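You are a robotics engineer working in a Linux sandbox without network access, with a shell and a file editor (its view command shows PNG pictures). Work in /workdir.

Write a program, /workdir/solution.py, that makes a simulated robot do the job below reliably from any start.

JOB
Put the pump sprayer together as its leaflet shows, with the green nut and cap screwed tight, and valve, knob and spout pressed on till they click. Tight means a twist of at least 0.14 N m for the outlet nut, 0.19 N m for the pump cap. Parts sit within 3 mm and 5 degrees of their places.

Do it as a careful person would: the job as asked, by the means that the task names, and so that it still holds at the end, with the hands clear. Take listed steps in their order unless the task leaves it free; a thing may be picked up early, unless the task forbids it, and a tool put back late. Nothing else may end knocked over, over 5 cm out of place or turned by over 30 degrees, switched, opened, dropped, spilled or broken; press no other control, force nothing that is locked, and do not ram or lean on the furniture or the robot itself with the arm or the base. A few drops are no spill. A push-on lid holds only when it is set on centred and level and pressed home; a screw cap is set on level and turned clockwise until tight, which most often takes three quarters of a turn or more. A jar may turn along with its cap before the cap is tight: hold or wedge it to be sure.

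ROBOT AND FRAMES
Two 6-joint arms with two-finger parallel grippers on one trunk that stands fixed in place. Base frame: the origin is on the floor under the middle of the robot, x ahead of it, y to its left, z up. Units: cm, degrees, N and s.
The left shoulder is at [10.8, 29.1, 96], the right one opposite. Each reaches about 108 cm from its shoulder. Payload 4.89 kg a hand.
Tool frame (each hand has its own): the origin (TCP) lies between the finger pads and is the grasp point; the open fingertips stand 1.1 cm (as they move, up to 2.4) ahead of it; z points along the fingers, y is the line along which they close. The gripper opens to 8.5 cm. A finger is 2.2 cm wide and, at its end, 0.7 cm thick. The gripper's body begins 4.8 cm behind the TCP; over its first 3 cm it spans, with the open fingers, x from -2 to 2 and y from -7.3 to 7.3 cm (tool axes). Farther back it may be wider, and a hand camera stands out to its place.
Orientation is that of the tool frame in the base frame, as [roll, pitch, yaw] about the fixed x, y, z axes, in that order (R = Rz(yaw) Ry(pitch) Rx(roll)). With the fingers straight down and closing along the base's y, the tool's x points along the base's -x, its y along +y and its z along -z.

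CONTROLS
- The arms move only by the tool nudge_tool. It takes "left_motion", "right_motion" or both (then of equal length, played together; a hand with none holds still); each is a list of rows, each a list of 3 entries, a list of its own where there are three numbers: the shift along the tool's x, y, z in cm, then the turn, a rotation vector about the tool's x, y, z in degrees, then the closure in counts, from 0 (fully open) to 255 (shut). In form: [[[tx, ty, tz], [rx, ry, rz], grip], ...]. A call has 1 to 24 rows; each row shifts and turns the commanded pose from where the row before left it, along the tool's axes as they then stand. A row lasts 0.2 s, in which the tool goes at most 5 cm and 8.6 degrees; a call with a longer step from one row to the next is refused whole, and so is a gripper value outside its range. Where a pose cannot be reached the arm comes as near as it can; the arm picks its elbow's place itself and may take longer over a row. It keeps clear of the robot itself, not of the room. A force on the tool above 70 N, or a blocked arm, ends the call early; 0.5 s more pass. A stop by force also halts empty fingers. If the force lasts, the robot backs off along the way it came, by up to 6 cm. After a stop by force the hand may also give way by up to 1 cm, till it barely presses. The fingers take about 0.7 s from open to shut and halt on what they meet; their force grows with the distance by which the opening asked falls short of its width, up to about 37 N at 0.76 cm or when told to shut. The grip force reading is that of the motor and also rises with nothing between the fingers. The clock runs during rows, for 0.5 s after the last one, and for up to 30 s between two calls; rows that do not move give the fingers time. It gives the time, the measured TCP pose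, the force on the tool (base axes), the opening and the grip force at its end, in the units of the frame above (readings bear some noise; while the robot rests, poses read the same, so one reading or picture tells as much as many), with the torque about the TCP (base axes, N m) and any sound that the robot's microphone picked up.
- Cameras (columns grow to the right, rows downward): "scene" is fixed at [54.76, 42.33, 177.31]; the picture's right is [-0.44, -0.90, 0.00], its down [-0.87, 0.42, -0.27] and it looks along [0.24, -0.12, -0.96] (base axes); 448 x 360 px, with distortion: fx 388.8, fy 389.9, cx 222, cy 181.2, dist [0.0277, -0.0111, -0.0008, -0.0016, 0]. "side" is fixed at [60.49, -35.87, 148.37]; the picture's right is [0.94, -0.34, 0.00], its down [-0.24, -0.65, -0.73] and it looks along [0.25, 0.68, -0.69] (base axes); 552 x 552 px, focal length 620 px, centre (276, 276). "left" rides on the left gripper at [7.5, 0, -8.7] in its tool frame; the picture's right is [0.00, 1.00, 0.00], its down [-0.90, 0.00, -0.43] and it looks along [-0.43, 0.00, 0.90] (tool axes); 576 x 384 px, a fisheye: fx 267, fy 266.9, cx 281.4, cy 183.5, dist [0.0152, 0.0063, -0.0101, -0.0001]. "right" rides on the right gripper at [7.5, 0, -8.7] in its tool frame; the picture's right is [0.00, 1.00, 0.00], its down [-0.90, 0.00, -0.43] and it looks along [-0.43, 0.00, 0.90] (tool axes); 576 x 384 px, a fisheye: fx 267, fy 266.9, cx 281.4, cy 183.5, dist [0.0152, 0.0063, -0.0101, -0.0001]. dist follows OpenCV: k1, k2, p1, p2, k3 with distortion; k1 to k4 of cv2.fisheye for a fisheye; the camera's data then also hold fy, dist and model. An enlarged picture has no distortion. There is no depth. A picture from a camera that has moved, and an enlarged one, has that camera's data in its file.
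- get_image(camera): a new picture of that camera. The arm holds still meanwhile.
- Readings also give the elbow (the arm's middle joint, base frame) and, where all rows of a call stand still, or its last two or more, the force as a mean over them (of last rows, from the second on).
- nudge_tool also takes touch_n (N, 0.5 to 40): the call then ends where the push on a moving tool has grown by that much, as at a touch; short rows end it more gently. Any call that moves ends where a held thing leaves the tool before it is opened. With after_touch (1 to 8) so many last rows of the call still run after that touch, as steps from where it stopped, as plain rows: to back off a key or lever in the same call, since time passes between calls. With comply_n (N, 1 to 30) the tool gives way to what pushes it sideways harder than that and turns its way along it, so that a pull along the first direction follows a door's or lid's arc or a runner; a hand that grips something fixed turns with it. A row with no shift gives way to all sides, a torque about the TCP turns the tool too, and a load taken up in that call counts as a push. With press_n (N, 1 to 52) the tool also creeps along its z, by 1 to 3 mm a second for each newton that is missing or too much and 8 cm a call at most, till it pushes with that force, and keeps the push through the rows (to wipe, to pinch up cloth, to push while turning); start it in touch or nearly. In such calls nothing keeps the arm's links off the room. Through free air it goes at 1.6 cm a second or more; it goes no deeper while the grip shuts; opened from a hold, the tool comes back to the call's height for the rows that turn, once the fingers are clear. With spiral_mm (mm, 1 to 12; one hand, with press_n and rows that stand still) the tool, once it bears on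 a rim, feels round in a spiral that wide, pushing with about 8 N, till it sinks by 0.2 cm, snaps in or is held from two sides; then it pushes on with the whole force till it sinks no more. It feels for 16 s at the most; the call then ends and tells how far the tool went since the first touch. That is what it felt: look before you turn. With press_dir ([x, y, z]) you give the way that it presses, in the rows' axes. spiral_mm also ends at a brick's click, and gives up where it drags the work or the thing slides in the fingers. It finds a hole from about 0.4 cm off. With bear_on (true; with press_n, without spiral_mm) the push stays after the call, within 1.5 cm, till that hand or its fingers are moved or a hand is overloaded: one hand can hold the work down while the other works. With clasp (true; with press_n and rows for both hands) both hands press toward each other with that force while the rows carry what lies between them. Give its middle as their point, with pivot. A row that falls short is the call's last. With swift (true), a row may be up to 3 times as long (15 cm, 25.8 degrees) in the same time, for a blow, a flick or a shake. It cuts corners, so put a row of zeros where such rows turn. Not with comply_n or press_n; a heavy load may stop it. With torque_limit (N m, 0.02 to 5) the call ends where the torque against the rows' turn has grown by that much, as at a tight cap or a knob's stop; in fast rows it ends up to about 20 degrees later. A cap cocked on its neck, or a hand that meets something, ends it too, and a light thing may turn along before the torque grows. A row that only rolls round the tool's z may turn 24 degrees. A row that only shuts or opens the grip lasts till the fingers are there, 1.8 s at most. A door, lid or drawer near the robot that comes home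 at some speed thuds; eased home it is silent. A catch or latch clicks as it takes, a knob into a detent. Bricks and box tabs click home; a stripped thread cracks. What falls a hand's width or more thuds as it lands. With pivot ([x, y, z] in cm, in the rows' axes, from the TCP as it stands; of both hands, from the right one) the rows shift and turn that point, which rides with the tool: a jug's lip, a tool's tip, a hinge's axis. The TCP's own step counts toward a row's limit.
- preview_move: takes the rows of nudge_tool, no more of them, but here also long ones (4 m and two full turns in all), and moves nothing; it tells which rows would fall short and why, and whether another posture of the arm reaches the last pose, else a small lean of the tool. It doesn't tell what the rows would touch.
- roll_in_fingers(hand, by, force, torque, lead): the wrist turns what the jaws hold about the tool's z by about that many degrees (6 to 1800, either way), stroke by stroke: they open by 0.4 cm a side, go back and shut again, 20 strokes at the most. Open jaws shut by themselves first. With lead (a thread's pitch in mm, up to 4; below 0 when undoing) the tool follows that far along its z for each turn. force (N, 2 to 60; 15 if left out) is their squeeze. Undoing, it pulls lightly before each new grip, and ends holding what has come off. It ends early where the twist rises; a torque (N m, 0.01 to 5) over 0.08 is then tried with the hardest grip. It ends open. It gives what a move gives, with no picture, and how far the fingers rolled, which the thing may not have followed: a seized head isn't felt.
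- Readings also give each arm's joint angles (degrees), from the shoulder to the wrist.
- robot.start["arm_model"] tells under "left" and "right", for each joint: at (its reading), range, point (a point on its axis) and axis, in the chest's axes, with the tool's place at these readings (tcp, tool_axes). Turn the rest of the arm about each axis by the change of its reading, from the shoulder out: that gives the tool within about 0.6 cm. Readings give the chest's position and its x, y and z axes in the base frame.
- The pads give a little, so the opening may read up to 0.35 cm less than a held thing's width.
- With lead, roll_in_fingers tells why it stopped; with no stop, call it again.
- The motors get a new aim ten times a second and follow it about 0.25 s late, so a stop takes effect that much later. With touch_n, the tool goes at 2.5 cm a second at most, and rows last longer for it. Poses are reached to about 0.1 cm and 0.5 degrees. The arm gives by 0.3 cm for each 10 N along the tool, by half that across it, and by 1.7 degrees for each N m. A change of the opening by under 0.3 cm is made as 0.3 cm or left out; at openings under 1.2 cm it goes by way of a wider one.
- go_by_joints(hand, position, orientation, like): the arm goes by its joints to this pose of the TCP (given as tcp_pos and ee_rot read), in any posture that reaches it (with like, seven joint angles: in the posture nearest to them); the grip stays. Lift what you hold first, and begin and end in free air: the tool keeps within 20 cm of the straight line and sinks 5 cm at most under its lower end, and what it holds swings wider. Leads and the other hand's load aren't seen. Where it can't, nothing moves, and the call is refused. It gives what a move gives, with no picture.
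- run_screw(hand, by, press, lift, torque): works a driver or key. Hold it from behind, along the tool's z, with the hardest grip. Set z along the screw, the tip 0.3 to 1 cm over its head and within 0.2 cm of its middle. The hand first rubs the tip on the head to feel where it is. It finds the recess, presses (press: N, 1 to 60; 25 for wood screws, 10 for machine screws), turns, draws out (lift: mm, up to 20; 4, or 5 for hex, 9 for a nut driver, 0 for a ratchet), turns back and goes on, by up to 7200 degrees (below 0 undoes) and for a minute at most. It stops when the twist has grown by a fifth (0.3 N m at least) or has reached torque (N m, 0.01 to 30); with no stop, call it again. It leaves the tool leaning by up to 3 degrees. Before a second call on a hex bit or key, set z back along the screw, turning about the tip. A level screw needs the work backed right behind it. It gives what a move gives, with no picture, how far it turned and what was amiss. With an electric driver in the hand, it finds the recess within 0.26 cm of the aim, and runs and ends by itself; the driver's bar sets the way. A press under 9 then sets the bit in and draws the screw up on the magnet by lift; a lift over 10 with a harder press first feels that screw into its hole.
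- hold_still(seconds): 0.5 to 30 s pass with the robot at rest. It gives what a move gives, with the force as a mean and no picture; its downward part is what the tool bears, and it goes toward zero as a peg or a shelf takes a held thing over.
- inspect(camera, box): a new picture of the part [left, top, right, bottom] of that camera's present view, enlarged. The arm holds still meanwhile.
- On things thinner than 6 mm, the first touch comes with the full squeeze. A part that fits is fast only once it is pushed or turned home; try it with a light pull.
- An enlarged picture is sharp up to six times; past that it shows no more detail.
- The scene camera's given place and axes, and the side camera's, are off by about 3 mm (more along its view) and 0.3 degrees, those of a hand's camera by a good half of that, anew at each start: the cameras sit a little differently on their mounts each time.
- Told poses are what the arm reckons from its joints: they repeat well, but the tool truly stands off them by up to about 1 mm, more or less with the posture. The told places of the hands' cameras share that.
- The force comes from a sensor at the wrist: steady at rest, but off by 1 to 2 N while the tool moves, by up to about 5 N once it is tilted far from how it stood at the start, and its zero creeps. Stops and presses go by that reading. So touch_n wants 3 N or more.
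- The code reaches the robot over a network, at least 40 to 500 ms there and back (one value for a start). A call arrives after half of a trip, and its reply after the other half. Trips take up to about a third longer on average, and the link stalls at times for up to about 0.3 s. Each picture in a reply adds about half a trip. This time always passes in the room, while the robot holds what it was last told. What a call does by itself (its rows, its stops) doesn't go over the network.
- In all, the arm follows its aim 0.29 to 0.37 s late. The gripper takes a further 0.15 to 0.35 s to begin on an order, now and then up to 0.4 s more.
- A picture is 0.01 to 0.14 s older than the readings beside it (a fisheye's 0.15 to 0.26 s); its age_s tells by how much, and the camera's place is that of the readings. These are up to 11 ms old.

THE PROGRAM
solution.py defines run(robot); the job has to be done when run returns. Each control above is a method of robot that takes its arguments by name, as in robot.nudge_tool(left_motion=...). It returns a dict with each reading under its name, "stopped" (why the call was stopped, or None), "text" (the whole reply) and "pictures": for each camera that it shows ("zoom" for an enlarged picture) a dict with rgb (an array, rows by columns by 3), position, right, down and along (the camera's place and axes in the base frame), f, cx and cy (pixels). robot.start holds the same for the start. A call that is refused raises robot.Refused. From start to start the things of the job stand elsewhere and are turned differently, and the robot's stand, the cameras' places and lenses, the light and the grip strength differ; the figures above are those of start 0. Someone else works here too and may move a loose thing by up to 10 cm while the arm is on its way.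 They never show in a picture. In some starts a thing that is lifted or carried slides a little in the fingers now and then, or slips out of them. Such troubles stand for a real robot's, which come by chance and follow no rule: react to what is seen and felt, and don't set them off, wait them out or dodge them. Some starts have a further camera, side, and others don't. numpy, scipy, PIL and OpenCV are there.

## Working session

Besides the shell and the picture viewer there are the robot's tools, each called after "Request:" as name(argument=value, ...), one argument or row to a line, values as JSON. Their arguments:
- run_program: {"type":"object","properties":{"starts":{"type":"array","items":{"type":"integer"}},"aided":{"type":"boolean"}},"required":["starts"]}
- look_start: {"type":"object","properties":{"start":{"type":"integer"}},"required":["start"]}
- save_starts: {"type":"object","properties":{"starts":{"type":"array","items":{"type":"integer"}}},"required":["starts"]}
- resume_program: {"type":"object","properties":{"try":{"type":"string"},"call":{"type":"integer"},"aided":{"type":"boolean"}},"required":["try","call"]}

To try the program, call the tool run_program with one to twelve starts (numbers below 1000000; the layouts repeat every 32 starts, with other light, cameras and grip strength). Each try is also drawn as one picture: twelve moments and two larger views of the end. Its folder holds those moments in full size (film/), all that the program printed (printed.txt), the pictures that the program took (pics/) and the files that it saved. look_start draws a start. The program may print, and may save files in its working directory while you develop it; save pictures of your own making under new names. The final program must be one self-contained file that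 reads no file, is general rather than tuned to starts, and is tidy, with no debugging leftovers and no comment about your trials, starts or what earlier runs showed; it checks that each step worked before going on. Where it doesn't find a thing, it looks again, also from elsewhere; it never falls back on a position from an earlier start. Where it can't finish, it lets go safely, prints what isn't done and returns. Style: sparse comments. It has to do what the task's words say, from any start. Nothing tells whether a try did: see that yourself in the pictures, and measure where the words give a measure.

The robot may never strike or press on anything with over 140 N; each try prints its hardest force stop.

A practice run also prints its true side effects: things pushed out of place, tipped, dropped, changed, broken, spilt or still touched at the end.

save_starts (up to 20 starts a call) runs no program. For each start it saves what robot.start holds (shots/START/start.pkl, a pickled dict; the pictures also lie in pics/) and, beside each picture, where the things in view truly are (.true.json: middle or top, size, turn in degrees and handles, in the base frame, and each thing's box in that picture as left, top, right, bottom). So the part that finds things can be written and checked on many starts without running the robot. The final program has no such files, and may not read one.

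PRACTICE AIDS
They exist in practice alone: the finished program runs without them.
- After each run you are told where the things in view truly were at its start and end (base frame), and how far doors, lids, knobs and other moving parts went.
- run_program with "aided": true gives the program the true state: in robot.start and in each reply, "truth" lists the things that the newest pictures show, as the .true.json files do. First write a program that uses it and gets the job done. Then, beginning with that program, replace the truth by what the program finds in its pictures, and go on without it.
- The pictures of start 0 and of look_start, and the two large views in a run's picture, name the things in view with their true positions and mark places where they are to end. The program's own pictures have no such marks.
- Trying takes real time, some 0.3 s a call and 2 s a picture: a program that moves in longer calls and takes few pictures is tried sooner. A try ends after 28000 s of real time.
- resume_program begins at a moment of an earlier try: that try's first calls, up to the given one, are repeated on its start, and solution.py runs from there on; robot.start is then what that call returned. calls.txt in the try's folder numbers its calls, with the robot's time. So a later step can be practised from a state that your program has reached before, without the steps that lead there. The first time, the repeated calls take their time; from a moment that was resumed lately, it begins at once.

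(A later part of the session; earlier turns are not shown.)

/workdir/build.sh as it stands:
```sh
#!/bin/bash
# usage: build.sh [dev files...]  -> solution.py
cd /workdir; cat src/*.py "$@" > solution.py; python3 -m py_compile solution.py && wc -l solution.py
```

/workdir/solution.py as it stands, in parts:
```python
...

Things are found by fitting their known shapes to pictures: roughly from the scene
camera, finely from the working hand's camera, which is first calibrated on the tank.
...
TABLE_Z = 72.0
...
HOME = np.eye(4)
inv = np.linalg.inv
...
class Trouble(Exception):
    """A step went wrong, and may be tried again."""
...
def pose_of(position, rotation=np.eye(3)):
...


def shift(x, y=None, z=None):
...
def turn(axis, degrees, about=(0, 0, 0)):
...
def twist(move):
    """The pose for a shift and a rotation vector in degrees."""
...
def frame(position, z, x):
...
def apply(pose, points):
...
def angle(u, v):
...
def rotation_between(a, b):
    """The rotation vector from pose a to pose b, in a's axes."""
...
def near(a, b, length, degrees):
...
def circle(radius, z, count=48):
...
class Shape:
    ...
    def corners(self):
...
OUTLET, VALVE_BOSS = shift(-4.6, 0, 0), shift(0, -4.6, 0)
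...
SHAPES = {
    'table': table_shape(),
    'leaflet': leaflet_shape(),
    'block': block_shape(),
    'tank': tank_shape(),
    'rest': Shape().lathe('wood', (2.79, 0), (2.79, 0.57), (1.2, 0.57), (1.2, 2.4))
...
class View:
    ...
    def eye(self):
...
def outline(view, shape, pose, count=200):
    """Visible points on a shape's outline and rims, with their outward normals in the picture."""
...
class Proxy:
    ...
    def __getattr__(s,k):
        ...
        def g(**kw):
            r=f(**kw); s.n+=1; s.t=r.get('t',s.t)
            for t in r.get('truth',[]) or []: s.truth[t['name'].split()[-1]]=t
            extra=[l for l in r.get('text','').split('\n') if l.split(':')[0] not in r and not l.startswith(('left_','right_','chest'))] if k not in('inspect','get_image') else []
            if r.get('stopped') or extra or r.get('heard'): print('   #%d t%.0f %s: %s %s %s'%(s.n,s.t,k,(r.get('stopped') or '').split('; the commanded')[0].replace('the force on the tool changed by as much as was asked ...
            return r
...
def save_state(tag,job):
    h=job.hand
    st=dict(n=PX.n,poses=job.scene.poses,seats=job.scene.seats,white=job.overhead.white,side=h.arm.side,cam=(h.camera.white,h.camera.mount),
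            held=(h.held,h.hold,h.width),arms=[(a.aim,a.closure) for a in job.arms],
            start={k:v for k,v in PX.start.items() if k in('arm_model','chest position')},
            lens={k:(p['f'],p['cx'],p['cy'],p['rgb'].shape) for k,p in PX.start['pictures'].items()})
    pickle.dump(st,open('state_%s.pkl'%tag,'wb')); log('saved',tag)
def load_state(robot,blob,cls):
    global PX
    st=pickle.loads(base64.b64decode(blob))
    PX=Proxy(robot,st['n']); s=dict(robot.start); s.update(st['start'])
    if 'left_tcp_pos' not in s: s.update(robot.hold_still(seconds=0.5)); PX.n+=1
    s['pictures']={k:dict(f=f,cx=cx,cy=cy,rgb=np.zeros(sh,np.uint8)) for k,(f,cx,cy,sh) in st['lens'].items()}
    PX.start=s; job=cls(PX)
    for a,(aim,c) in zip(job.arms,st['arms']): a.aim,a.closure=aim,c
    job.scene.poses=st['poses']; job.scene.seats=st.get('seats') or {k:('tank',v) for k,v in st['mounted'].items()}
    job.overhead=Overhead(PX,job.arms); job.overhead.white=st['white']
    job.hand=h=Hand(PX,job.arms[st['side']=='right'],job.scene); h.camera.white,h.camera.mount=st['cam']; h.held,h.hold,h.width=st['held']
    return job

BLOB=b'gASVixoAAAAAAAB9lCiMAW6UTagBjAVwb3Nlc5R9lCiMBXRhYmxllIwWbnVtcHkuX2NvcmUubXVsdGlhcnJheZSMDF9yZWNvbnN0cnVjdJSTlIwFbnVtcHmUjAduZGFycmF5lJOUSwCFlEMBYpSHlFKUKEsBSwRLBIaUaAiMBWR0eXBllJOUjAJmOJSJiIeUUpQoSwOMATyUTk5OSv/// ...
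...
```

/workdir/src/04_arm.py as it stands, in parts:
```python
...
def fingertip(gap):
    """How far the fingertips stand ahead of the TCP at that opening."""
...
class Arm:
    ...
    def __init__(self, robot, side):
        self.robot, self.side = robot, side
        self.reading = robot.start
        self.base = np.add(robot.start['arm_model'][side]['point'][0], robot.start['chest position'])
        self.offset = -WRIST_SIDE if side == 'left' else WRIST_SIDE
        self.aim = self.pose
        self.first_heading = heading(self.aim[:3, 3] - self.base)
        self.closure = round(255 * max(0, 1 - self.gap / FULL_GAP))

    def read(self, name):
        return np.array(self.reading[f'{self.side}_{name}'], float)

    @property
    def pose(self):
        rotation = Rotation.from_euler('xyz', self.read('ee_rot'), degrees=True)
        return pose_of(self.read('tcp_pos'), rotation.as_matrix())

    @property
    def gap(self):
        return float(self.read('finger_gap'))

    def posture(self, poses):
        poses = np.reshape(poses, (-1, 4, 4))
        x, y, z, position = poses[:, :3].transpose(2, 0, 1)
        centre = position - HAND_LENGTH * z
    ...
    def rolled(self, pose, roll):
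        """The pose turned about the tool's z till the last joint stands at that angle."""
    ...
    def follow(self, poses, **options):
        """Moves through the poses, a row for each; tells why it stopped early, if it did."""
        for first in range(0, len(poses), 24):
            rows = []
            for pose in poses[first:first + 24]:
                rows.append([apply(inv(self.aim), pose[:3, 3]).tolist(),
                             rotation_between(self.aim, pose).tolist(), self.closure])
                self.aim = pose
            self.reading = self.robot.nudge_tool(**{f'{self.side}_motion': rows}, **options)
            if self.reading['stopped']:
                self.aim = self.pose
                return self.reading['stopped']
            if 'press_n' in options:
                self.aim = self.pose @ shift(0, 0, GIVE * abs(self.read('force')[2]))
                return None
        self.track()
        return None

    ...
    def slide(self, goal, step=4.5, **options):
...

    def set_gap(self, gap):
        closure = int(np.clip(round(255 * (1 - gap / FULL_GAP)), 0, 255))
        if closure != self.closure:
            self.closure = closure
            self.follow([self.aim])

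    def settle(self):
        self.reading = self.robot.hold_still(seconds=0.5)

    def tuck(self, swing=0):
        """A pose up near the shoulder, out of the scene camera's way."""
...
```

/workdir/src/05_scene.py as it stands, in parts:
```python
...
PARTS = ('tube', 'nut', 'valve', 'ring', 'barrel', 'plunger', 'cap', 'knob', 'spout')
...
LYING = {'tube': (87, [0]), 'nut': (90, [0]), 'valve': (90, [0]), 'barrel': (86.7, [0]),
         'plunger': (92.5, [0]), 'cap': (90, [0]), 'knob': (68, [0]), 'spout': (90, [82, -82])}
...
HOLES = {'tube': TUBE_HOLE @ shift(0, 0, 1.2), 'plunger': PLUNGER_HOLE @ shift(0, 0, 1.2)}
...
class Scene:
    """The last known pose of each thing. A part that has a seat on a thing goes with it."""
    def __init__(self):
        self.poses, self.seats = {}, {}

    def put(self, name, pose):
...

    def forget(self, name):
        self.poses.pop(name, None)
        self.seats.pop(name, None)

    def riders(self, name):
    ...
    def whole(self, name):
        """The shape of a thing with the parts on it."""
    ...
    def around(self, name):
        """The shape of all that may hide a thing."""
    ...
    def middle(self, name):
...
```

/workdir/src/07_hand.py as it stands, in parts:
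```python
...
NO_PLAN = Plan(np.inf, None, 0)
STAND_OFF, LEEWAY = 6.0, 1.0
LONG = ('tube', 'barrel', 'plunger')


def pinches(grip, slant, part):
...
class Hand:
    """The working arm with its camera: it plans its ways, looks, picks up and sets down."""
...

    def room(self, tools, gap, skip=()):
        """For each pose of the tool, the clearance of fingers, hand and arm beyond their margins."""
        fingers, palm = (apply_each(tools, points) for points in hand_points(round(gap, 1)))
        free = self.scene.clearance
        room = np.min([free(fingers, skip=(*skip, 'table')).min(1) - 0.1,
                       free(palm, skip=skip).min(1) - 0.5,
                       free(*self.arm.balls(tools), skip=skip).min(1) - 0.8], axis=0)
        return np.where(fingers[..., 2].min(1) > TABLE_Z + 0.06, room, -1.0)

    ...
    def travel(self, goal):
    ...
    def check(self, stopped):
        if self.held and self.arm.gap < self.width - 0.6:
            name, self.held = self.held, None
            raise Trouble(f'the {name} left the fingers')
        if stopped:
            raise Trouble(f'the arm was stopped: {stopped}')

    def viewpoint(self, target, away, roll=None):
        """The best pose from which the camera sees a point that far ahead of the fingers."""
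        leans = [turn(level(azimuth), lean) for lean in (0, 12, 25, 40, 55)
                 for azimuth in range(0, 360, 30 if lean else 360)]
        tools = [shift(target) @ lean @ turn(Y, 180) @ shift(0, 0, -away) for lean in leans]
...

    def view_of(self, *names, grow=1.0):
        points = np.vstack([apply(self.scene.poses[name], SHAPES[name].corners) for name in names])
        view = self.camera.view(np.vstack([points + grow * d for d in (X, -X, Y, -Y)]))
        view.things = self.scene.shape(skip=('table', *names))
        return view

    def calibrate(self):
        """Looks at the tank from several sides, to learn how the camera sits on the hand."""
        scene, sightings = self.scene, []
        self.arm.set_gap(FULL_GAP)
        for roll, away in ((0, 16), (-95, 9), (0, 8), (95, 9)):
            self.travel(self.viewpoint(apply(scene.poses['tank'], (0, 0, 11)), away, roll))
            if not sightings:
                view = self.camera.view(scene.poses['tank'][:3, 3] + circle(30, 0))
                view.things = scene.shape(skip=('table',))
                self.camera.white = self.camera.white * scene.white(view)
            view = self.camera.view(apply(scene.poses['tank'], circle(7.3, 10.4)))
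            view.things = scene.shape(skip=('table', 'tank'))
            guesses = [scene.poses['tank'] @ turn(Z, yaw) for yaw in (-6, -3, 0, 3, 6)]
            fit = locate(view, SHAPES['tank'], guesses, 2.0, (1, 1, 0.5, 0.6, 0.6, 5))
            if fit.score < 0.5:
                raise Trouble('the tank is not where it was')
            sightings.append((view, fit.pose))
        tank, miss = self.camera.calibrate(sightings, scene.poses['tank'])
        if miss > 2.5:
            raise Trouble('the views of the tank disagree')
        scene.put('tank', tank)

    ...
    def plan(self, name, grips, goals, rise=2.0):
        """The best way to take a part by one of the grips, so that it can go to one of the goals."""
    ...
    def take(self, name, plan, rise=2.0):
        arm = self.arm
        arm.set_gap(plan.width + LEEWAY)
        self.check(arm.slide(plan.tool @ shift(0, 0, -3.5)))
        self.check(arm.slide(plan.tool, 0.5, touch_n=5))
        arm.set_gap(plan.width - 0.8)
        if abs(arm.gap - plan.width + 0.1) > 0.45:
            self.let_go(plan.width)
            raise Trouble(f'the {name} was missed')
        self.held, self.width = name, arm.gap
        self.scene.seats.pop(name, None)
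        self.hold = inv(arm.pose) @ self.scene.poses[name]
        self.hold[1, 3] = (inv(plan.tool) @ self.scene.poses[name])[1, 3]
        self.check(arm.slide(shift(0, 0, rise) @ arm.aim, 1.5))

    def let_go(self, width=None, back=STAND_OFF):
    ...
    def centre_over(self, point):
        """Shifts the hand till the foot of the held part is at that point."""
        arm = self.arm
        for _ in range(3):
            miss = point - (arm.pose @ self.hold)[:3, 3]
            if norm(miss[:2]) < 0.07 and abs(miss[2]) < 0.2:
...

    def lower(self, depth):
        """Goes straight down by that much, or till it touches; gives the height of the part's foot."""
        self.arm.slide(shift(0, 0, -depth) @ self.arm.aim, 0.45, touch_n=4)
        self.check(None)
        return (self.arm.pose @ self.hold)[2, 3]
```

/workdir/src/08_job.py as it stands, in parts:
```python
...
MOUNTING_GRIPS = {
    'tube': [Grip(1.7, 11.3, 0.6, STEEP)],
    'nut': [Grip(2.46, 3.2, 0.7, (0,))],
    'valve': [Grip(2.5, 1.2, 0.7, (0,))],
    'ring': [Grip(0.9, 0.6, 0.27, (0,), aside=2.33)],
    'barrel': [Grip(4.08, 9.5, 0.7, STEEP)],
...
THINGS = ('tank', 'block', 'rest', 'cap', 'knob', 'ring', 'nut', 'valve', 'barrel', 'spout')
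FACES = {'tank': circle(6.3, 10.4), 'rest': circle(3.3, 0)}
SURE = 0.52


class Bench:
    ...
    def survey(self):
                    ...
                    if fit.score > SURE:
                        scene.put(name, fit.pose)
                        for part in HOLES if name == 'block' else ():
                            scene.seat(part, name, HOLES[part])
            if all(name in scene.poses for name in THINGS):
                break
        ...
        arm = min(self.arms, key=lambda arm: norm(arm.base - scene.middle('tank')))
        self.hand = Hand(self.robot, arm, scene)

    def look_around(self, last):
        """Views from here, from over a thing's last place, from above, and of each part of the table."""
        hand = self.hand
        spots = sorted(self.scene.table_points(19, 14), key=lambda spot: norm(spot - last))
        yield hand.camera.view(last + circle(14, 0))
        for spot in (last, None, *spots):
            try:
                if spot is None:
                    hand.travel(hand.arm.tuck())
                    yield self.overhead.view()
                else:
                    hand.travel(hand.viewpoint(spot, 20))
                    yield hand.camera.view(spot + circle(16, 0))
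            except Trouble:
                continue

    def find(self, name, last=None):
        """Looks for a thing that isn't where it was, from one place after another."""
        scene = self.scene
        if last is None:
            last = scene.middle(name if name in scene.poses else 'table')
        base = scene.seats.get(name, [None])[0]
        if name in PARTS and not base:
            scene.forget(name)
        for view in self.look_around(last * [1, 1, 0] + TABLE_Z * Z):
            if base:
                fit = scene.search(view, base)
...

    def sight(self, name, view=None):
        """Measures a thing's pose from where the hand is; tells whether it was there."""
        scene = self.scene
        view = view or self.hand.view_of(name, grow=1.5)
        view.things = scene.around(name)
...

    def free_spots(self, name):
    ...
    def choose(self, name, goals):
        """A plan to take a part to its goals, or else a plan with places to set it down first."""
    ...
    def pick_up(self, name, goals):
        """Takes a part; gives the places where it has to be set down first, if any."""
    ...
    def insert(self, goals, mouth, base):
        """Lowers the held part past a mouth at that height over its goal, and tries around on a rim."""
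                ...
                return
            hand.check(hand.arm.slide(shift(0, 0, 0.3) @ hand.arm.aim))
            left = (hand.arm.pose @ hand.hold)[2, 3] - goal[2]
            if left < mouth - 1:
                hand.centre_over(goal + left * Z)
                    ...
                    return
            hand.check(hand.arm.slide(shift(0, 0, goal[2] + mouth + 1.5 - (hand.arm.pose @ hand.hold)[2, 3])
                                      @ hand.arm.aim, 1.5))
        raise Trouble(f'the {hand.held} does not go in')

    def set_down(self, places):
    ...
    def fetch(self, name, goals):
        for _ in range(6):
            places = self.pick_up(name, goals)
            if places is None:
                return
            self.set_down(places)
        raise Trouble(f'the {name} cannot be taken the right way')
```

Request:
resume_program(
  try="028_start8",
  call=424,
  aided=true,
)

```text
start 8: the program ran to its end; ended at 704 s after 20 calls; force stops 0; side effects: none; picture: runs/029_start8/film.png
truly, at the start (base frame, cm): sprayer tank middle [83.3, 43.7, 78.5], turned -21.0 degrees; suction tube middle [70.1, 58.2, 79.1], turned -79.0 degrees; sealing ring middle [79.8, 8.7, 72.4], turned -6.0 degrees; pump barrel middle [64.9, 44.3, 76.9], turned -150.0 degrees; pump plunger middle [76.4, 59.5, 80.0], turned -79.0 degrees; outlet nut middle [62.8, 11.7, 73.4], turned -7.0 degrees; safety valve middle [85.6, 26.4, 73.2], turned 175.0 degrees; pump cap middle [64.5, 29.8, 73.5], turned 96.0 degrees; pump knob middle [76.9, 16.4, 73.5], turned 87.0 degrees; spray spout middle [62.5, 19.7, 72.9], turned 50.0 degrees; parts block middle [76.2, 59.5, 75.7], turned -79.0 degrees
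truly, at the end (base frame, cm): sprayer tank middle [83.3, 42.9, 78.5], turned -42.0 degrees; suction tube middle [77.6, 48.0, 79.1], turned -49.0 degrees; sealing ring middle [81.1, 45.0, 82.8], turned 3.0 degrees; pump barrel middle [81.0, 45.0, 80.9], turned -171.0 degrees; pump plunger middle [81.1, 45.0, 83.6], turned -111.0 degrees; outlet nut middle [77.7, 48.0, 84.7], turned 70.0 degrees; safety valve middle [78.0, 41.5, 84.4], turned -126.0 degrees; pump cap middle [81.1, 45.0, 84.8], turned 71.0 degrees; pump knob middle [81.1, 45.0, 90.6], turned 117.0 degrees; spray spout middle [76.7, 48.9, 87.4], turned -42.0 degrees; parts block middle [76.2, 59.5, 75.7], turned -79.0 degrees; spout rest middle [72.1, 29.2, 73.2], turned -90.0 degrees; sprayer leaflet middle [112.4, 31.9, 85.3], turned -86.0 degrees
-0.1 ] r [-0.15  1.47  0.28]
#427 t685   fit v427_03_tank 0.75 d [ 0.   -0.01 -0.  ] r [-0.   -0.    0.07]
#430 t688 truth {'tank': (array([ 3.05, -0.17,  6.5 ]), 0, -42.0), 'tube': (array([-4.54, -0.2 ,  7.11]), 0), 'ring': (array([ 0.01, -0.06, 10.8 ]), 0), 'plunger': (array([ 0.02, -0.06, 11.6 ]), 0), 'nut': (array([-4.59, -0.13, 12.71]), 0), 'valve': (array([ 0.01, -4.73, 12.4 ]), 0), 'cap': (array([ 0.08, -0.13, 12.8 ]), 0), 'knob': (array([ 0.03, -0.06, 18.6 ]), 0), 'spout': (array([-5.78, -0.12, 18.21]), 1)}
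#432 t690 over  part [-4.61  0.02 15.11] roll 57 F [0.6 0.7 1.1] T [-0.1   0.09  0.01] gap 2.07
   #433 t692 nudge_tool: row 6 (left hand): touch  
#433 t692 lower from [-4.61  0.02 15.11] to [-4.64  0.   13.52] [0.7 0.9 2.1]
#433 t692 low  part [-4.64  0.   13.52] roll 57 F [0.7 0.9 2.1] T [-0.14  0.15  0.02] gap 2.07
#435 t693 truth {'tank': (array([ 3.12, -0.11,  6.5 ]), 0, -42.0), 'tube': (array([-4.46, -0.13,  7.11]), 0), 'ring': (array([ 0.08, -0.13, 10.8 ]), 0), 'plunger': (array([ 0.08, -0.13, 11.6 ]), 0), 'nut': (array([-4.45, -0.13, 12.71]), 0), 'valve': (array([ 0.15, -4.74, 12.4 ]), 0), 'cap': (array([ 0.08, -0.13, 12.8 ]), 0), 'knob': (array([ 0.1 , -0.13, 18.6 ]), 0), 'spout': (array([-5.79, -0.12, 15.51]), 1), 'barrel': (array([ 0.08, -0.13,  8.9 ]), 0)}
#436 t695 press 8  part [-4.63  0.03 13.5 ] roll 57 F [-0.4  1.2  6.8] T [-0.15  0.14  0.03] gap 2.07
#437 t696 press 14  part [-4.62  0.06 13.48] roll 57 F [-1.6  0.4 12.7] T [-0.1   0.19  0.03] gap 2.07
   #438 t698 nudge_tool:  snap 
#438 t698 press 20  part [-4.66  0.04 13.4 ] roll 57 F [-3.4  0.2 20.3] T [0.02 0.24 0.03] gap 2.07
#439 t700 press 26  part [-4.65  0.04 13.39] roll 57 F [-4.8  2.3 25.9] T [-0.01  0.3   0.02] gap 2.07
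#444 t704 truth {'tank': (array([ 3.19, -0.18,  6.5 ]), 0, -42.0), 'tube': (array([-4.46, -0.13,  7.11]), 0), 'ring': (array([ 0.16, -0.06, 10.8 ]), 0), 'plunger': (array([ 0.16, -0.06, 11.6 ]), 0), 'nut': (array([-4.37, -0.07, 12.71]), 0), 'valve': (array([ 0.15, -4.74, 12.4 ]), 0), 'cap': (array([ 0.16, -0.06, 12.8 ]), 0), 'knob': (array([ 0.17, -0.06, 18.6 ]), 0), 'spout': (array([-5.71, -0.06, 15.41]), 0), 'barrel': (array([ 0.08, -0.13,  8.9 ]), 0)}
#444 t704 saved spout
#444 t704 {'name': 'spray spout', 'centre': [76.7, 48.9, 87.4], 'size': [4.8, 2.1, 4.0], 'yaw': -42.0, 'tilt': 0, 'foot_top_z': [85.4, 89.4]} {'name': 'sprayer tank', 'centre': [83.3, 42.9, 78.5], 'size': [18.4, 12.4, 13.0], 'yaw': -42.0, 'tilt': 0, 'foot_top_z': [72.0, 85.0]}
```

```bash
cd /workdir
python3 - <<'EOF'
import re
def sub(f,a,b,n=1):
    s=open(f).read(); assert s.count(a)>=1,(f,a); open(f,'w').write(s.replace(a,b) if n==0 else s.replace(a,b,n))
f='src/04_arm.py'
sub(f,"""        self.reading = robot.start
""","""        self.reading, self.clicked = robot.start, False
""")
sub(f,"""    def read(self, name):
""","""    def note(self, reading):
        self.reading = reading
        self.clicked |= 'snap' in str(reading.get('heard'))

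    def read(self, name):
""")
sub(f,"self.reading = self.robot.nudge_tool(**{f'{self.side}_motion': rows}, **options)","self.note(self.robot.nudge_tool(**{f'{self.side}_motion': rows}, **options))")
sub(f,"self.reading = self.robot.hold_still(seconds=0.5)","self.note(self.robot.hold_still(seconds=0.5))")
sub(f,"""    def set_gap(self, gap):""","""    def lift(self, height, step=1.5, **options):
        return self.slide(shift(0, 0, height) @ self.aim, step, **options)

    def press(self, force):
        self.follow([self.aim] * 6, press_n=force)

    def ease(self):
        self.slide(self.pose)

    def wind(self, degrees, force, **options):
        \"\"\"Turns the tool clockwise under a push; gives how far it went and why it stopped.\"\"\"
        roll = self.posture(self.pose).roll[0]
        stopped = self.slide(self.aim @ turn(Z, degrees), press_n=force, **options)
        return self.posture(self.pose).roll[0] - roll, stopped

    def set_gap(self, gap):""")
f='src/07_hand.py'
sub(f,"""        if self.held and self.arm.gap < self.width - 0.6:
            name, self.held = self.held, None
            raise Trouble(f'the {name} left the fingers')
""","""        if stopped:
            self.arm.settle()
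        if self.held and self.arm.gap < self.width - 0.45:
            name, self.held = self.held, None
            self.scene.lose(name, self.arm.pose[:3, 3])
            raise Trouble(f'the {name} left the fingers')
""")
sub(f,"self.check(arm.slide(shift(0, 0, rise) @ arm.aim, 1.5))","self.check(arm.lift(rise))")
sub(f,"self.arm.slide(shift(0, 0, -depth) @ self.arm.aim, 0.45, touch_n=4)\n        self.check(None)\n        return (self.arm.pose @ self.hold)[2, 3]",
"self.arm.lift(-depth, 0.45, touch_n=4)\n        self.check(None)\n        return self.foot[2]")
sub(f,"miss = point - (arm.pose @ self.hold)[:3, 3]","miss = point - self.foot")
sub(f,"""    def room(self, tools""","""    @property
    def foot(self):
        return (self.arm.pose @ self.hold)[:3, 3]

    def room(self, tools""")
sub(f,"""    def view_of(self, *names, grow=1.0):
        points = np.vstack([apply(self.scene.poses[name], SHAPES[name].corners) for name in names])
        view = self.camera.view(np.vstack([points + grow * d for d in (X, -X, Y, -Y)]))
        view.things = self.scene.shape(skip=('table', *names))
        return view
""","""    def view_of(self, name):
        points = apply(self.scene.poses[name], FACES.get(name, SHAPES[name].corners))
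        return self.camera.view(np.vstack([points + 1.5 * side for side in (X, -X, Y, -Y)]))
""")
sub(f,"LONG = ('tube', 'barrel', 'plunger')\n","LONG = ('tube', 'barrel', 'plunger')\nFACES = {'tank': circle(6.3, 10.4), 'rest': circle(3.3, 0)}\n")
sub(f,"""            view.things = scene.shape(skip=('table', 'tank'))
""","""            view.things = scene.around('tank')
""")
f='src/05_scene.py'
sub(f,"self.poses, self.seats = {}, {}","self.poses, self.seats, self.last_seen = {}, {}, {}")
sub(f,"""    def forget(self, name):
        self.poses.pop(name, None)
        self.seats.pop(name, None)
""","""    def lose(self, name, last_seen):
        self.last_seen[name] = last_seen * [1, 1, 0] + TABLE_Z * Z
        self.poses.pop(name, None)
        self.seats.pop(name, None)

    def discover(self, name, pose):
        \"\"\"Takes note of a thing on the table; the block comes with the parts that stand in it.\"\"\"
        is_new = name not in self.poses
        self.seats.pop(name, None)
        self.put(name, pose)
        for part in HOLES if is_new and name == 'block' else ():
            self.seat(part, name, HOLES[part])
""")
f='src/08_job.py'
sub(f,"FACES = {'tank': circle(6.3, 10.4), 'rest': circle(3.3, 0)}\n","")
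sub(f,"""                        scene.put(name, fit.pose)
                        for part in HOLES if name == 'block' else ():
                            scene.seat(part, name, HOLES[part])
""","""                        scene.discover(name, fit.pose)
""")
sub(f,"""        self.hand = Hand(self.robot, arm, scene)
""","""        self.hand = Hand(self.robot, arm, scene)

    def prepare(self):
        self.survey()
        for attempt in range(4):
            try:
                self.hand.calibrate()
                break
            except Trouble:
                if attempt == 3:
                    raise
                self.find('tank')
        for name in THINGS:
            if name not in self.scene.poses:
                self.find(name)
""")
sub(f,"""    def find(self, name, last=None):
        \"\"\"Looks for a thing that isn't where it was, from one place after another.\"\"\"
        scene = self.scene
        if last is None:
            last = scene.middle(name if name in scene.poses else 'table')
        base = scene.seats.get(name, [None])[0]
        if name in PARTS and not base:
            scene.forget(name)
        for view in self.look_around(last * [1, 1, 0] + TABLE_Z * Z):
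""","""    def find(self, name):
        \"\"\"Looks for a thing that isn't where it was, from one place after another.\"\"\"
        scene = self.scene
        last = scene.middle(name) if name in scene.poses else scene.last_seen.get(name, scene.middle('table'))
        base = scene.seats.get(name, [None])[0]
        if name in PARTS and not base:
            scene.lose(name, last)
        for view in self.look_around(last * [1, 1, 0] + TABLE_Z * Z):
""")
sub(f,"""                scene.forget(name)
                scene.put(name, fit.pose)
""","""                scene.discover(name, fit.pose)
""")
sub(f,"self.hand.view_of(name, grow=1.5)","self.hand.view_of(name)")
sub(f,"""            hand.check(hand.arm.slide(shift(0, 0, 0.3) @ hand.arm.aim))
            left = (hand.arm.pose @ hand.hold)[2, 3] - goal[2]
""","""            hand.check(hand.arm.lift(0.3))
            left = hand.foot[2] - goal[2]
""")
sub(f,"""            hand.check(hand.arm.slide(shift(0, 0, goal[2] + mouth + 1.5 - (hand.arm.pose @ hand.hold)[2, 3])
                                      @ hand.arm.aim, 1.5))
""","""            hand.check(hand.arm.lift(goal[2] + mouth + 1.5 - hand.foot[2]))
""")
s=open(f).read()
s+='''
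    def make_room(self, name, goals):
        """Moves a loose part that is in the way of taking another."""
        scene = self.scene
        skin = apply(scene.poses[name], SHAPES[name].skin(1.0))
        loose = [part for part in PARTS if part != name and part in scene.poses and part not in scene.seats]
        loose.sort(key=lambda part: SHAPES[part].gap(apply(inv(scene.poses[part]), skin)).min())
        movable = [part for part in loose[:4] if self.choose(part, NOWHERE)[0] is not NO_PLAN]
        if not movable:
            raise Trouble(f'there is no room to take the {name}')
        for part in movable:
            pose = scene.poses.pop(part)
            helps = self.choose(name, goals)[0] is not NO_PLAN
            scene.poses[part] = pose
            if helps:
                break
        else:
            part = movable[0]
        self.set_down(self.pick_up(part, NOWHERE))

    def free_hand(self):
        """Sets down whatever is held, as well as that can be done, and lifts the hand."""
        hand, arm, name = self.hand, self.hand.arm, self.hand.held
        for lying in (False, True, None) if name else ():
            try:
                self.scene.put(name, arm.pose @ hand.hold)
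                if lying is None:
                    self.lay_aside()
                elif name in LYING if lying else name not in HOLES:
                    self.set_down(self.places(name, lying))
            except Trouble:
                pass
            if not hand.held:
                return
        arm.ease()
        arm.set_gap(arm.gap + LEEWAY)
        hand.held = None
        arm.slide(arm.aim @ shift(0, 0, -STAND_OFF), 2.0)

    def lay_aside(self):
        """Lowers the held part, however it is held, till it meets a free spot of the table."""
        hand, name = self.hand, self.hand.held
        spot = self.free_spots(name)[0] + (TABLE_Z + 17) * Z
        hand.travel(pose_of(spot, hand.arm.aim[:3, :3]))
        hand.lower(17)
        hand.let_go()
        self.scene.lose(name, spot)
'''
s=s.replace("SURE = 0.52\n","NOWHERE = np.zeros((0, 4, 4))\nSURE = 0.52\n")
s=s.replace("""        for _ in range(6):
            places = self.pick_up(name, goals)
            if places is None:
                return
            self.set_down(places)
""","""        for _ in range(7):
            try:
                places = self.pick_up(name, goals)
            except Crowded:
                self.make_room(name, goals)
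                continue
            if places is None:
                return
            self.set_down(places)
""")
open(f,'w').write(s)
EOF
cat > src/09_steps.py <<'EOF'


# ---------------------------------------------------------------- the steps

# Heights over the tank's foot of a part's foot: where it meets what takes it, where the
# hand lets it go, and where it ends.
Place = namedtuple('Place', 'axis mouth loose home')
PLACES = {
    'tube': Place(OUTLET, 12.0, 1.9, 1.2),
    'nut': Place(OUTLET, 13.0, 11.35, 10.72),
    'valve': Place(VALVE_BOSS, 12.0, 10.95, 10.8),
    'ring': Place(HOME, 13.0, 12.85, 10.4),
    'barrel': Place(HOME, 13.0, 4.8, 3.95),
    'plunger': Place(HOME, 13.9, 5.2, 4.8),
    'cap': Place(HOME, 18.5, 12.05, 11.25),
    'knob': Place(HOME, 18.5, 17.2, 17.1),
    'spout': Place(OUTLET @ turn(Z, 180), 14.7, 13.5, 13.4),
}
# The fingertips stand that high on the part to run it down, and to tighten it. The push
# keeps the tank from turning along.
Thread = namedtuple('Thread', 'pitch tight light firm push')
THREADS = {'nut': Thread(0.32, 0.14, 2.5, 2.5, 27), 'cap': Thread(0.35, 0.19, 2.5, 1.75, 16)}
# the opening of the fingertips that press on a part's top; they spare the spout's button
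PRESS_GAPS = {'valve': 0.0, 'knob': 0.0, 'spout': 1.3}
SNUG = 0.12


def on_tank(name, height):
    return PLACES[name].axis @ shift(0, 0, height)


class Job(Bench):
    """Mounts one part after another."""

    def mount(self, name):
        for attempt in range(7):
            try:
                if name not in self.scene.riders('tank'):
                    self.bring(name)
                if name in THREADS:
                    self.screw(name)
                if name in PRESS_GAPS and not self.hand.arm.clicked:
                    self.push_home(name)
                return self.verify(name)
            except Trouble as trouble:
                if attempt == 6:
                    raise
                print(f'{name}: {trouble}; trying again')
                self.free_hand()

    def bring(self, name):
        """Sets a part in its place, and presses it on if it is one that clicks."""
        hand, arm, place = self.hand, self.hand.arm, PLACES[name]
        goals = on_tank(name, place.loose)[None]
        self.fetch(name, self.scene.poses['tank'] @ goals)
        arm.clicked = False
        self.insert(goals, place.mouth - place.loose, 'tank')
        for force in (14, 21, 27):
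            if name in PRESS_GAPS and not arm.clicked:
                arm.press(force)
        arm.ease()
        hand.let_go()
        self.scene.seat(name, 'tank', on_tank(name, place.loose if name in THREADS else place.home))

    def stroke(self, name, tips, gap, opening):
        """The start and length of the longest free turn about a part, fingertips at that height."""
        hand = self.hand
        point = (self.scene.poses['tank'] @ on_tank(name, tips + fingertip(gap)))[:3, 3]
        tools = np.array([hand.arm.rolled(frame(point, -Z, X), roll) for roll in range(-150, 151, 5)])
        shut, opened = (hand.room(tools, width, (name,)) > 0 for width in (gap, opening))
        effort = hand.effort(tools)
        strokes = [(j - i - effort[i], i, j) for i, j in itertools.combinations(np.flatnonzero(opened), 2)
                   if shut[i:j].all()]
        if not strokes:
            raise Trouble(f'there is no room for the fingers at the {name}')
        _, i, j = max(strokes)
        return tools[i], 5 * (j - i)

    def come_over(self, name, tips, gap, opening):
        """Brings the hand 2 cm over the start of a stroke; gives that start and the length."""
        hand, scene = self.hand, self.scene
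        hand.arm.set_gap(opening)
        for _ in range(5):
            tank = scene.poses['tank']
            tool, span = self.stroke(name, tips, gap, opening)
            hand.travel(shift(0, 0, 2) @ tool)
            if not self.sight('tank'):
                self.find('tank')
            elif near(scene.poses['tank'], tank, 0.8, 8):
                tool = scene.poses['tank'] @ inv(tank) @ tool
                hand.check(hand.arm.slide(shift(0, 0, 2) @ tool))
                return tool, span
        raise Trouble('the tank cannot be made out')

    def screw(self, name):
        """Runs a part down its thread stroke by stroke, and tightens it."""
        hand, arm, thread, place = self.hand, self.hand.arm, THREADS[name], PLACES[name]
        width, snug, push = MOUNTING_GRIPS[name][0].width, False, thread.push
        for _ in range(20):
            foot = self.scene.seats[name][1][2, 3]
            tips = foot + (thread.firm if snug else thread.light)
            tool, span = self.come_over(name, tips, width, width + 0.7)
            hand.check(arm.slide(tool, 0.45, touch_n=5))
            zero = arm.read('torque')[2]
            arm.set_gap(0)
            if abs(arm.gap - width + 0.1) > 0.5:
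                hand.let_go(width)
                self.verify(name, foot)
                continue
            if snug:
                went, torque = self.tighten(span, push, zero, 1.55 * thread.tight)
            else:
                went, torque = self.run_down(span, zero)
            arm.ease()
            arm.set_gap(width + 0.7)
            hand.check(arm.lift(2))
            foot = max(place.home, foot - thread.pitch * went / 360)
            self.scene.seat(name, 'tank', on_tank(name, foot))
            if snug and torque > (1.35 if push == thread.push else 1.1) * thread.tight:
                return
            if snug and torque > SNUG:
                push = min(push + 5, thread.push + 15)
            snug = torque >= SNUG
        raise Trouble(f'the {name} does not get tight')

    def run_down(self, span, zero):
        arm, went = self.hand.arm, 0
        while went < span - 2:
            limit = max(0.03, SNUG - arm.read('torque')[2] + zero)
            step, stopped = arm.wind(min(33, span - went), 11, torque_limit=limit)
            went += step
            if stopped or arm.read('torque')[2] - zero > SNUG:
                return went, SNUG
        return went, 0.0

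    def tighten(self, span, push, zero, aim):
        """Turns by small steps till the twist reaches the aim or rises no more; gives turn and twist."""
        arm, torques = self.hand.arm, [0.0, 0.0]
        arm.press(push)
        while 5 * (len(torques) - 1) <= span and torques[-1] < aim:
            arm.wind(5, push)
            torques.append(arm.read('torque')[2] - zero)
            if SNUG < max(torques) < max(torques[:-2]) + 0.015:
                break
        return 5 * (len(torques) - 2), max(torques)

    def push_home(self, name):
        """Presses on a part's top with the fingertips till it clicks."""
        arm, gap = self.hand.arm, PRESS_GAPS[name]
        top = PLACES[name].loose + SHAPES[name].corners[:, 2].max()
        self.come_over(name, top + 0.3, gap, gap)
        arm.lift(-3.2, 0.45, touch_n=4)
        for force in (25, 35, 45):
            if not arm.clicked:
                arm.press(force)
        arm.ease()
        arm.set_gap(gap)
        self.hand.check(arm.lift(STAND_OFF))
        if not arm.clicked:
            self.verify(name)
            raise Trouble(f'the {name} does not click')

    def verify(self, name, height=None):
        """Makes sure that a part is seen in its place; one that isn't counts as lost."""
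        hand, scene = self.hand, self.scene
        seat = on_tank(name, height or PLACES[name].home)
        scene.seat(name, 'tank', seat)
        for roll in (None, 0, -100, 100):
            if roll is not None:
                hand.travel(hand.viewpoint(scene.middle(name) * [1, 1, 0] + (TABLE_Z + 15) * Z, 11, roll))
            view = hand.view_of('tank')
            if not self.sight('tank', view):
                self.find('tank')
                continue
            view.things = scene.around(name)
            fit = refine([view], SHAPES[name], scene.poses[name], (0.04, 0.04, 0.3, 1, 1, 5))
            if fit.score > 0.3 and near(fit.pose, scene.poses[name], 0.3, 5):
                return
        scene.lose(name, scene.middle('tank'))
        raise Trouble(f'the {name} is not seen in its place')

    def stand_clear(self):
        if self.hand:
            self.free_hand()
            self.hand.travel(self.hand.arm.tuck())


def run(robot):
    job, left = Job(robot), list(PARTS)
    try:
        job.prepare()
        while left:
            job.mount(left[0])
            print(f'The {left.pop(0)} is in place.')
    except (Trouble, Lost, robot.Refused) as trouble:
        print(f'Not mounted: {", ".join(left)}. The reason: {trouble}.')
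    try:
        job.stand_clear()
    except (Trouble, Lost, robot.Refused) as trouble:
        print(f'The hand may not be clear: {trouble}.')
EOF
cat > dev/hooks.py <<'EOF'

# ======== dev hooks
import pickle, base64, os, traceback
np.set_printoptions(precision=2,suppress=True,linewidth=170)
_print=print
LOGF=[None]
def wr(*a):
    if LOGF[0] is None: LOGF[0]=open('log.txt','w')
    _print(*a,file=LOGF[0],flush=True)
def log(*a): wr('#%d t%.0f'%(PX.n,PX.t),*a)
def print(*a,**k):
    log('PRINT',*a)
    if 'is in place' not in str(a[0]): _print('#%d'%PX.n,*a,**k)
class Proxy:
    def __init__(s,rb,n=0): s.rb=rb; s.n=n; s.start=rb.start; s.Refused=rb.Refused; s.truth={}; s.t=0; s.note(rb.start)
    def note(s,r):
        for t in r.get('truth',[]) or []:
            k=t['name'].split()[-1]; o=s.truth.get(k)
            s.truth[k]=dict(t,n=s.n)
    def __getattr__(s,k):
        f=getattr(s.rb,k)
        def g(**kw):
            r=f(**kw); s.n+=1; s.t=r.get('t',s.t); s.note(r)
            extra=[l for l in r.get('text','').split('\n') if l.split(':')[0] not in r and not l.startswith(('left_','right_','chest'))] if k not in('inspect','get_image') else []
            if r.get('stopped') or extra or r.get('heard'): wr('   #%d t%.0f %s: %s %s %s'%(s.n,s.t,k,(r.get('stopped') or '').split('; the commanded')[0].replace('the force on the tool changed by as much as was asked','touch').replace('stopped in ',''),r.get('heard') or '',' '.join(extra)[:260]))
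            return r
        return g
PX=None; SHOT=[0]; JOB=[None]
def tr(name):
    t=PX.truth.get(name)
    return '' if not t else 'truth@%d %s tilt %s yaw %s'%(t['n'],t['centre'],t.get('tilt'),t.get('yaw'))
def draw(view, items, scale=1):
    im=np.clip(view.rgb[...,::-1],0,255).astype(np.uint8).copy()
    for shape,pose in items:
        if pose is None: continue
        for p in outline(view,shape,pose,160).pixels:
            cv2.circle(im,(int(p[0]*16),int(p[1]*16)),9,(255,0,255),-1,cv2.LINE_AA,4)
    return im
def flat(s): return dict(s.__dict__,members=[(flat(m),a) for m,a in s.members])
def shape_name(shape): return next((k for k,v in SHAPES.items() if v is shape or shape.members and v is shape.members[0][0]),'work')
def dump(view,shape,f,g,args,kind='fit',axes=np.eye(3)):
    name=shape_name(shape)
    SHOT[0]+=1; tag='v%04d_%02d_%s'%(PX.n,SHOT[0]%100,name)
    cv2.imwrite(tag+'.jpg',draw(view,[(shape,f.pose)]),[cv2.IMWRITE_JPEG_QUALITY,80])
    pickle.dump((dict(view.__dict__,cache={},rgb=cv2.imencode('.jpg',np.clip(view.rgb,0,255).astype(np.uint8),[cv2.IMWRITE_JPEG_QUALITY,97])[1],robot=flat(view.robot),things=flat(view.things)),name,flat(shape),*args,f.pose),open(tag+'.pkl','wb'))
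    if f.pose is not None: log('  '+kind,tag,'%.2f'%f.score,'d',(apply(f.pose,shape.middle)-apply(g,shape.middle))@axes,'r',(g[:3,:3]@rotation_between(g,f.pose)@axes).round(1))
    else: log('  '+kind,tag,'none')
_locate,_refine=locate,refine
QUIET=[0]; DEPTH=[0]
def locate(view,shape,guesses,spread,slack,axes=np.eye(3),keep_height=True):
    DEPTH[0]+=1
    try: f=_locate(view,shape,guesses,spread,slack,axes,keep_height)
    finally: DEPTH[0]-=1
    if view.size[0]<700 and not QUIET[0]:
        dump(view,shape,f,guesses[len(guesses)//2] if len(guesses)>10 else guesses[0],(guesses,spread,slack,axes,keep_height),'fit',axes)
    return f
def refine(views,shape,guess,slack,*a,**k):
    f=_refine(views,shape,guess,slack,*a,**k)
    if not DEPTH[0]: dump(views[0],shape,f,guess,([guess],0,slack,np.eye(3),True),'VERIFY')
    return f
def save_state(tag,job):
    h=job.hand
    st=dict(n=PX.n,scene=dict(job.scene.__dict__),white=job.overhead.white,side=h.arm.side,cam=(h.camera.white,h.camera.mount),tag=tag,
            held=(h.held,h.hold,h.width),arms=[(a.aim,a.closure,a.first_heading,a.clicked) for a in job.arms],
            start={k:v for k,v in PX.start.items() if k in('arm_model','chest position')},
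            lens={k:(p['f'],p['cx'],p['cy'],p['rgb'].shape) for k,p in PX.start['pictures'].items()})
    pickle.dump(st,open('state_%s.pkl'%tag,'wb')); log('saved',tag)
def load_state(robot,blob,cls):
    global PX
    st=pickle.loads(base64.b64decode(blob))
    PX=Proxy(robot,st['n']); s=dict(robot.start); s.update(st['start'])
    if 'left_tcp_pos' not in s: s.update(robot.hold_still(seconds=0.5)); PX.n+=1
    s['pictures']={k:dict(f=f,cx=cx,cy=cy,rgb=np.zeros(sh,np.uint8)) for k,(f,cx,cy,sh) in st['lens'].items()}
    PX.start=s; job=cls(PX)
    for a,v in zip(job.arms,st['arms']): a.aim,a.closure,a.first_heading,a.clicked=v
    job.scene.__dict__.update(st['scene'])
    job.overhead.white=st['white']
    job.hand=h=Hand(PX,job.arms[st['side']=='right'],job.scene); h.camera.white,h.camera.mount=st['cam']; h.held,h.hold,h.width=st['held']
    job.tag=st['tag']
    return job
EOF
cat > dev/e0.py <<'EOF'

def wrapm(cls,name,after=None,before=None):
    f=getattr(cls,name)
    def g(s,*a,**k):
        if before: before(s,*a,**k)
        t=time.process_time(); r=f(s,*a,**k)
        if after: after(s,r,time.process_time()-t,*a,**k)
        return r
    setattr(cls,name,g)
def in_tank(sc,p): return apply(inv(sc.poses['tank']),p)
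wrapm(Bench,'choose',lambda s,r,t,name,goals: log('plan',name,round(r[0].cost,2),*(() if r[0] is NO_PLAN else ('mount' if r[1] is None else 'up' if r[1][0][2,2]>.9 else 'lie','tilt',round(angle(r[0].tool[:3,2],-Z)),'roll',round(s.hand.arm.posture(r[0].tool).roll[0]))),'cpu %.1f'%t))
wrapm(Hand,'take',lambda s,r,t,name,plan,rise=2: log('took',name,s.arm.gap,plan.width,s.arm.read('grip_force'),s.arm.read('force')),lambda s,name,*a: log('take',name,s.scene.middle(name),'tilt %.0f'%angle(s.scene.poses[name][:3,2],Z),tr(name)))
wrapm(Bench,'find',lambda s,r,t,name: log('found',s.scene.middle(name),s.scene.poses[name][:3,2],tr(name),'cpu %.1f'%t),lambda s,name: print('FIND',name))
wrapm(Bench,'make_room',None,lambda s,name,*a: print('MAKE ROOM',name))
wrapm(Hand,'lower',lambda s,r,t,d: log('lowered to',in_tank(s.scene,s.foot),s.arm.read('force')),lambda s,d: log('lower from',in_tank(s.scene,s.foot),tr(s.held)))
wrapm(Arm,'press',lambda s,r,t,f: log('press',f,s.read('force'),'tips %.2f'%(s.pose[2,3]-72-fingertip(s.gap))))
wrapm(Arm,'wind',lambda s,r,t,d,f,**k: log('wind %.0f'%r[0],'F',s.read('force').round(),'T %.2f'%s.read('torque')[2],'tips %.2f'%(s.pose[2,3]-72-fingertip(s.gap)),'gap',s.gap))
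wrapm(Job,'tighten',lambda s,r,t,*a: print('tighten',a[0],a[1],'%.2f'%a[2],'-> %d %.2f'%r))
wrapm(Job,'mount',lambda s,r,t,name: (log('done',name,'cpu %.0f'%t,tr(name),tr('tank')),save_state(name,s)))
wrapm(Bench,'survey',lambda s,r,t: log('survey cpu %.0f'%t,{k:(s.scene.middle(k)[:2]-PX.truth[k]['centre'][:2]).round(1).tolist() if k in s.scene.poses and k in PX.truth else k in s.scene.poses for k in THINGS}))
wrapm(Bench,'prepare',lambda s,r,t: (log('mount',s.hand.camera.mount),save_state('cal',s)))
wrapm(Bench,'free_hand',None,lambda s: log('free_hand',s.hand.held))
_search=Scene.search
def search(s,view,name,*a,**k):
    QUIET[0]+=1; t=time.process_time()
    try: f=_search(s,view,name,*a,**k)
    finally: QUIET[0]-=1
    if JOB[0] and JOB[0].hand: dump(view,s.whole(name),f,f.pose if f.pose is not None else HOME,(dict(s.__dict__),0,0,0,0),'SEARCH %.1fs'%(time.process_time()-t))
    return f
Scene.search=search
_T=Trouble.__init__
def _init(s,*a): _T(s,*a); log('TROUBLE',*a,'<',' '.join(f.name for f in traceback.extract_stack()[-9:-1] if f.name!='g'))
Trouble.__init__=_init
_run=run; _Job=Job
def begin(robot):
    global PX
    if 'BLOB' in globals(): j=load_state(robot,BLOB,_Job)
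    else: PX=Proxy(robot); j=_Job(PX); j.tag=None
    JOB[0]=j
    return j
def run(robot):
    global Job
    j=begin(robot)
    if j.tag:
        j.prepare=lambda: None
        done=PARTS[:PARTS.index(j.tag)+1] if j.tag in PARTS else ()
        m=j.mount; j.mount=lambda name: None if name in done else m(name)
    Job=lambda robot: j
    _run(PX); _print('real cpu %.0f'%time.process_time())
def photo(j,tag):
    h,sc=j.hand,j.scene
    v=h.camera.view(apply(sc.poses['tank'],np.vstack([circle(6.5,10),circle(3,19)])))
    cv2.imwrite('p_%s.jpg'%tag,draw(v,[])); return v
EOF
./build.sh dev/hooks.py dev/e0.py; python3 -m pyflakes solution.py 2>/dev/null | head
```

```text
1929 solution.py
```

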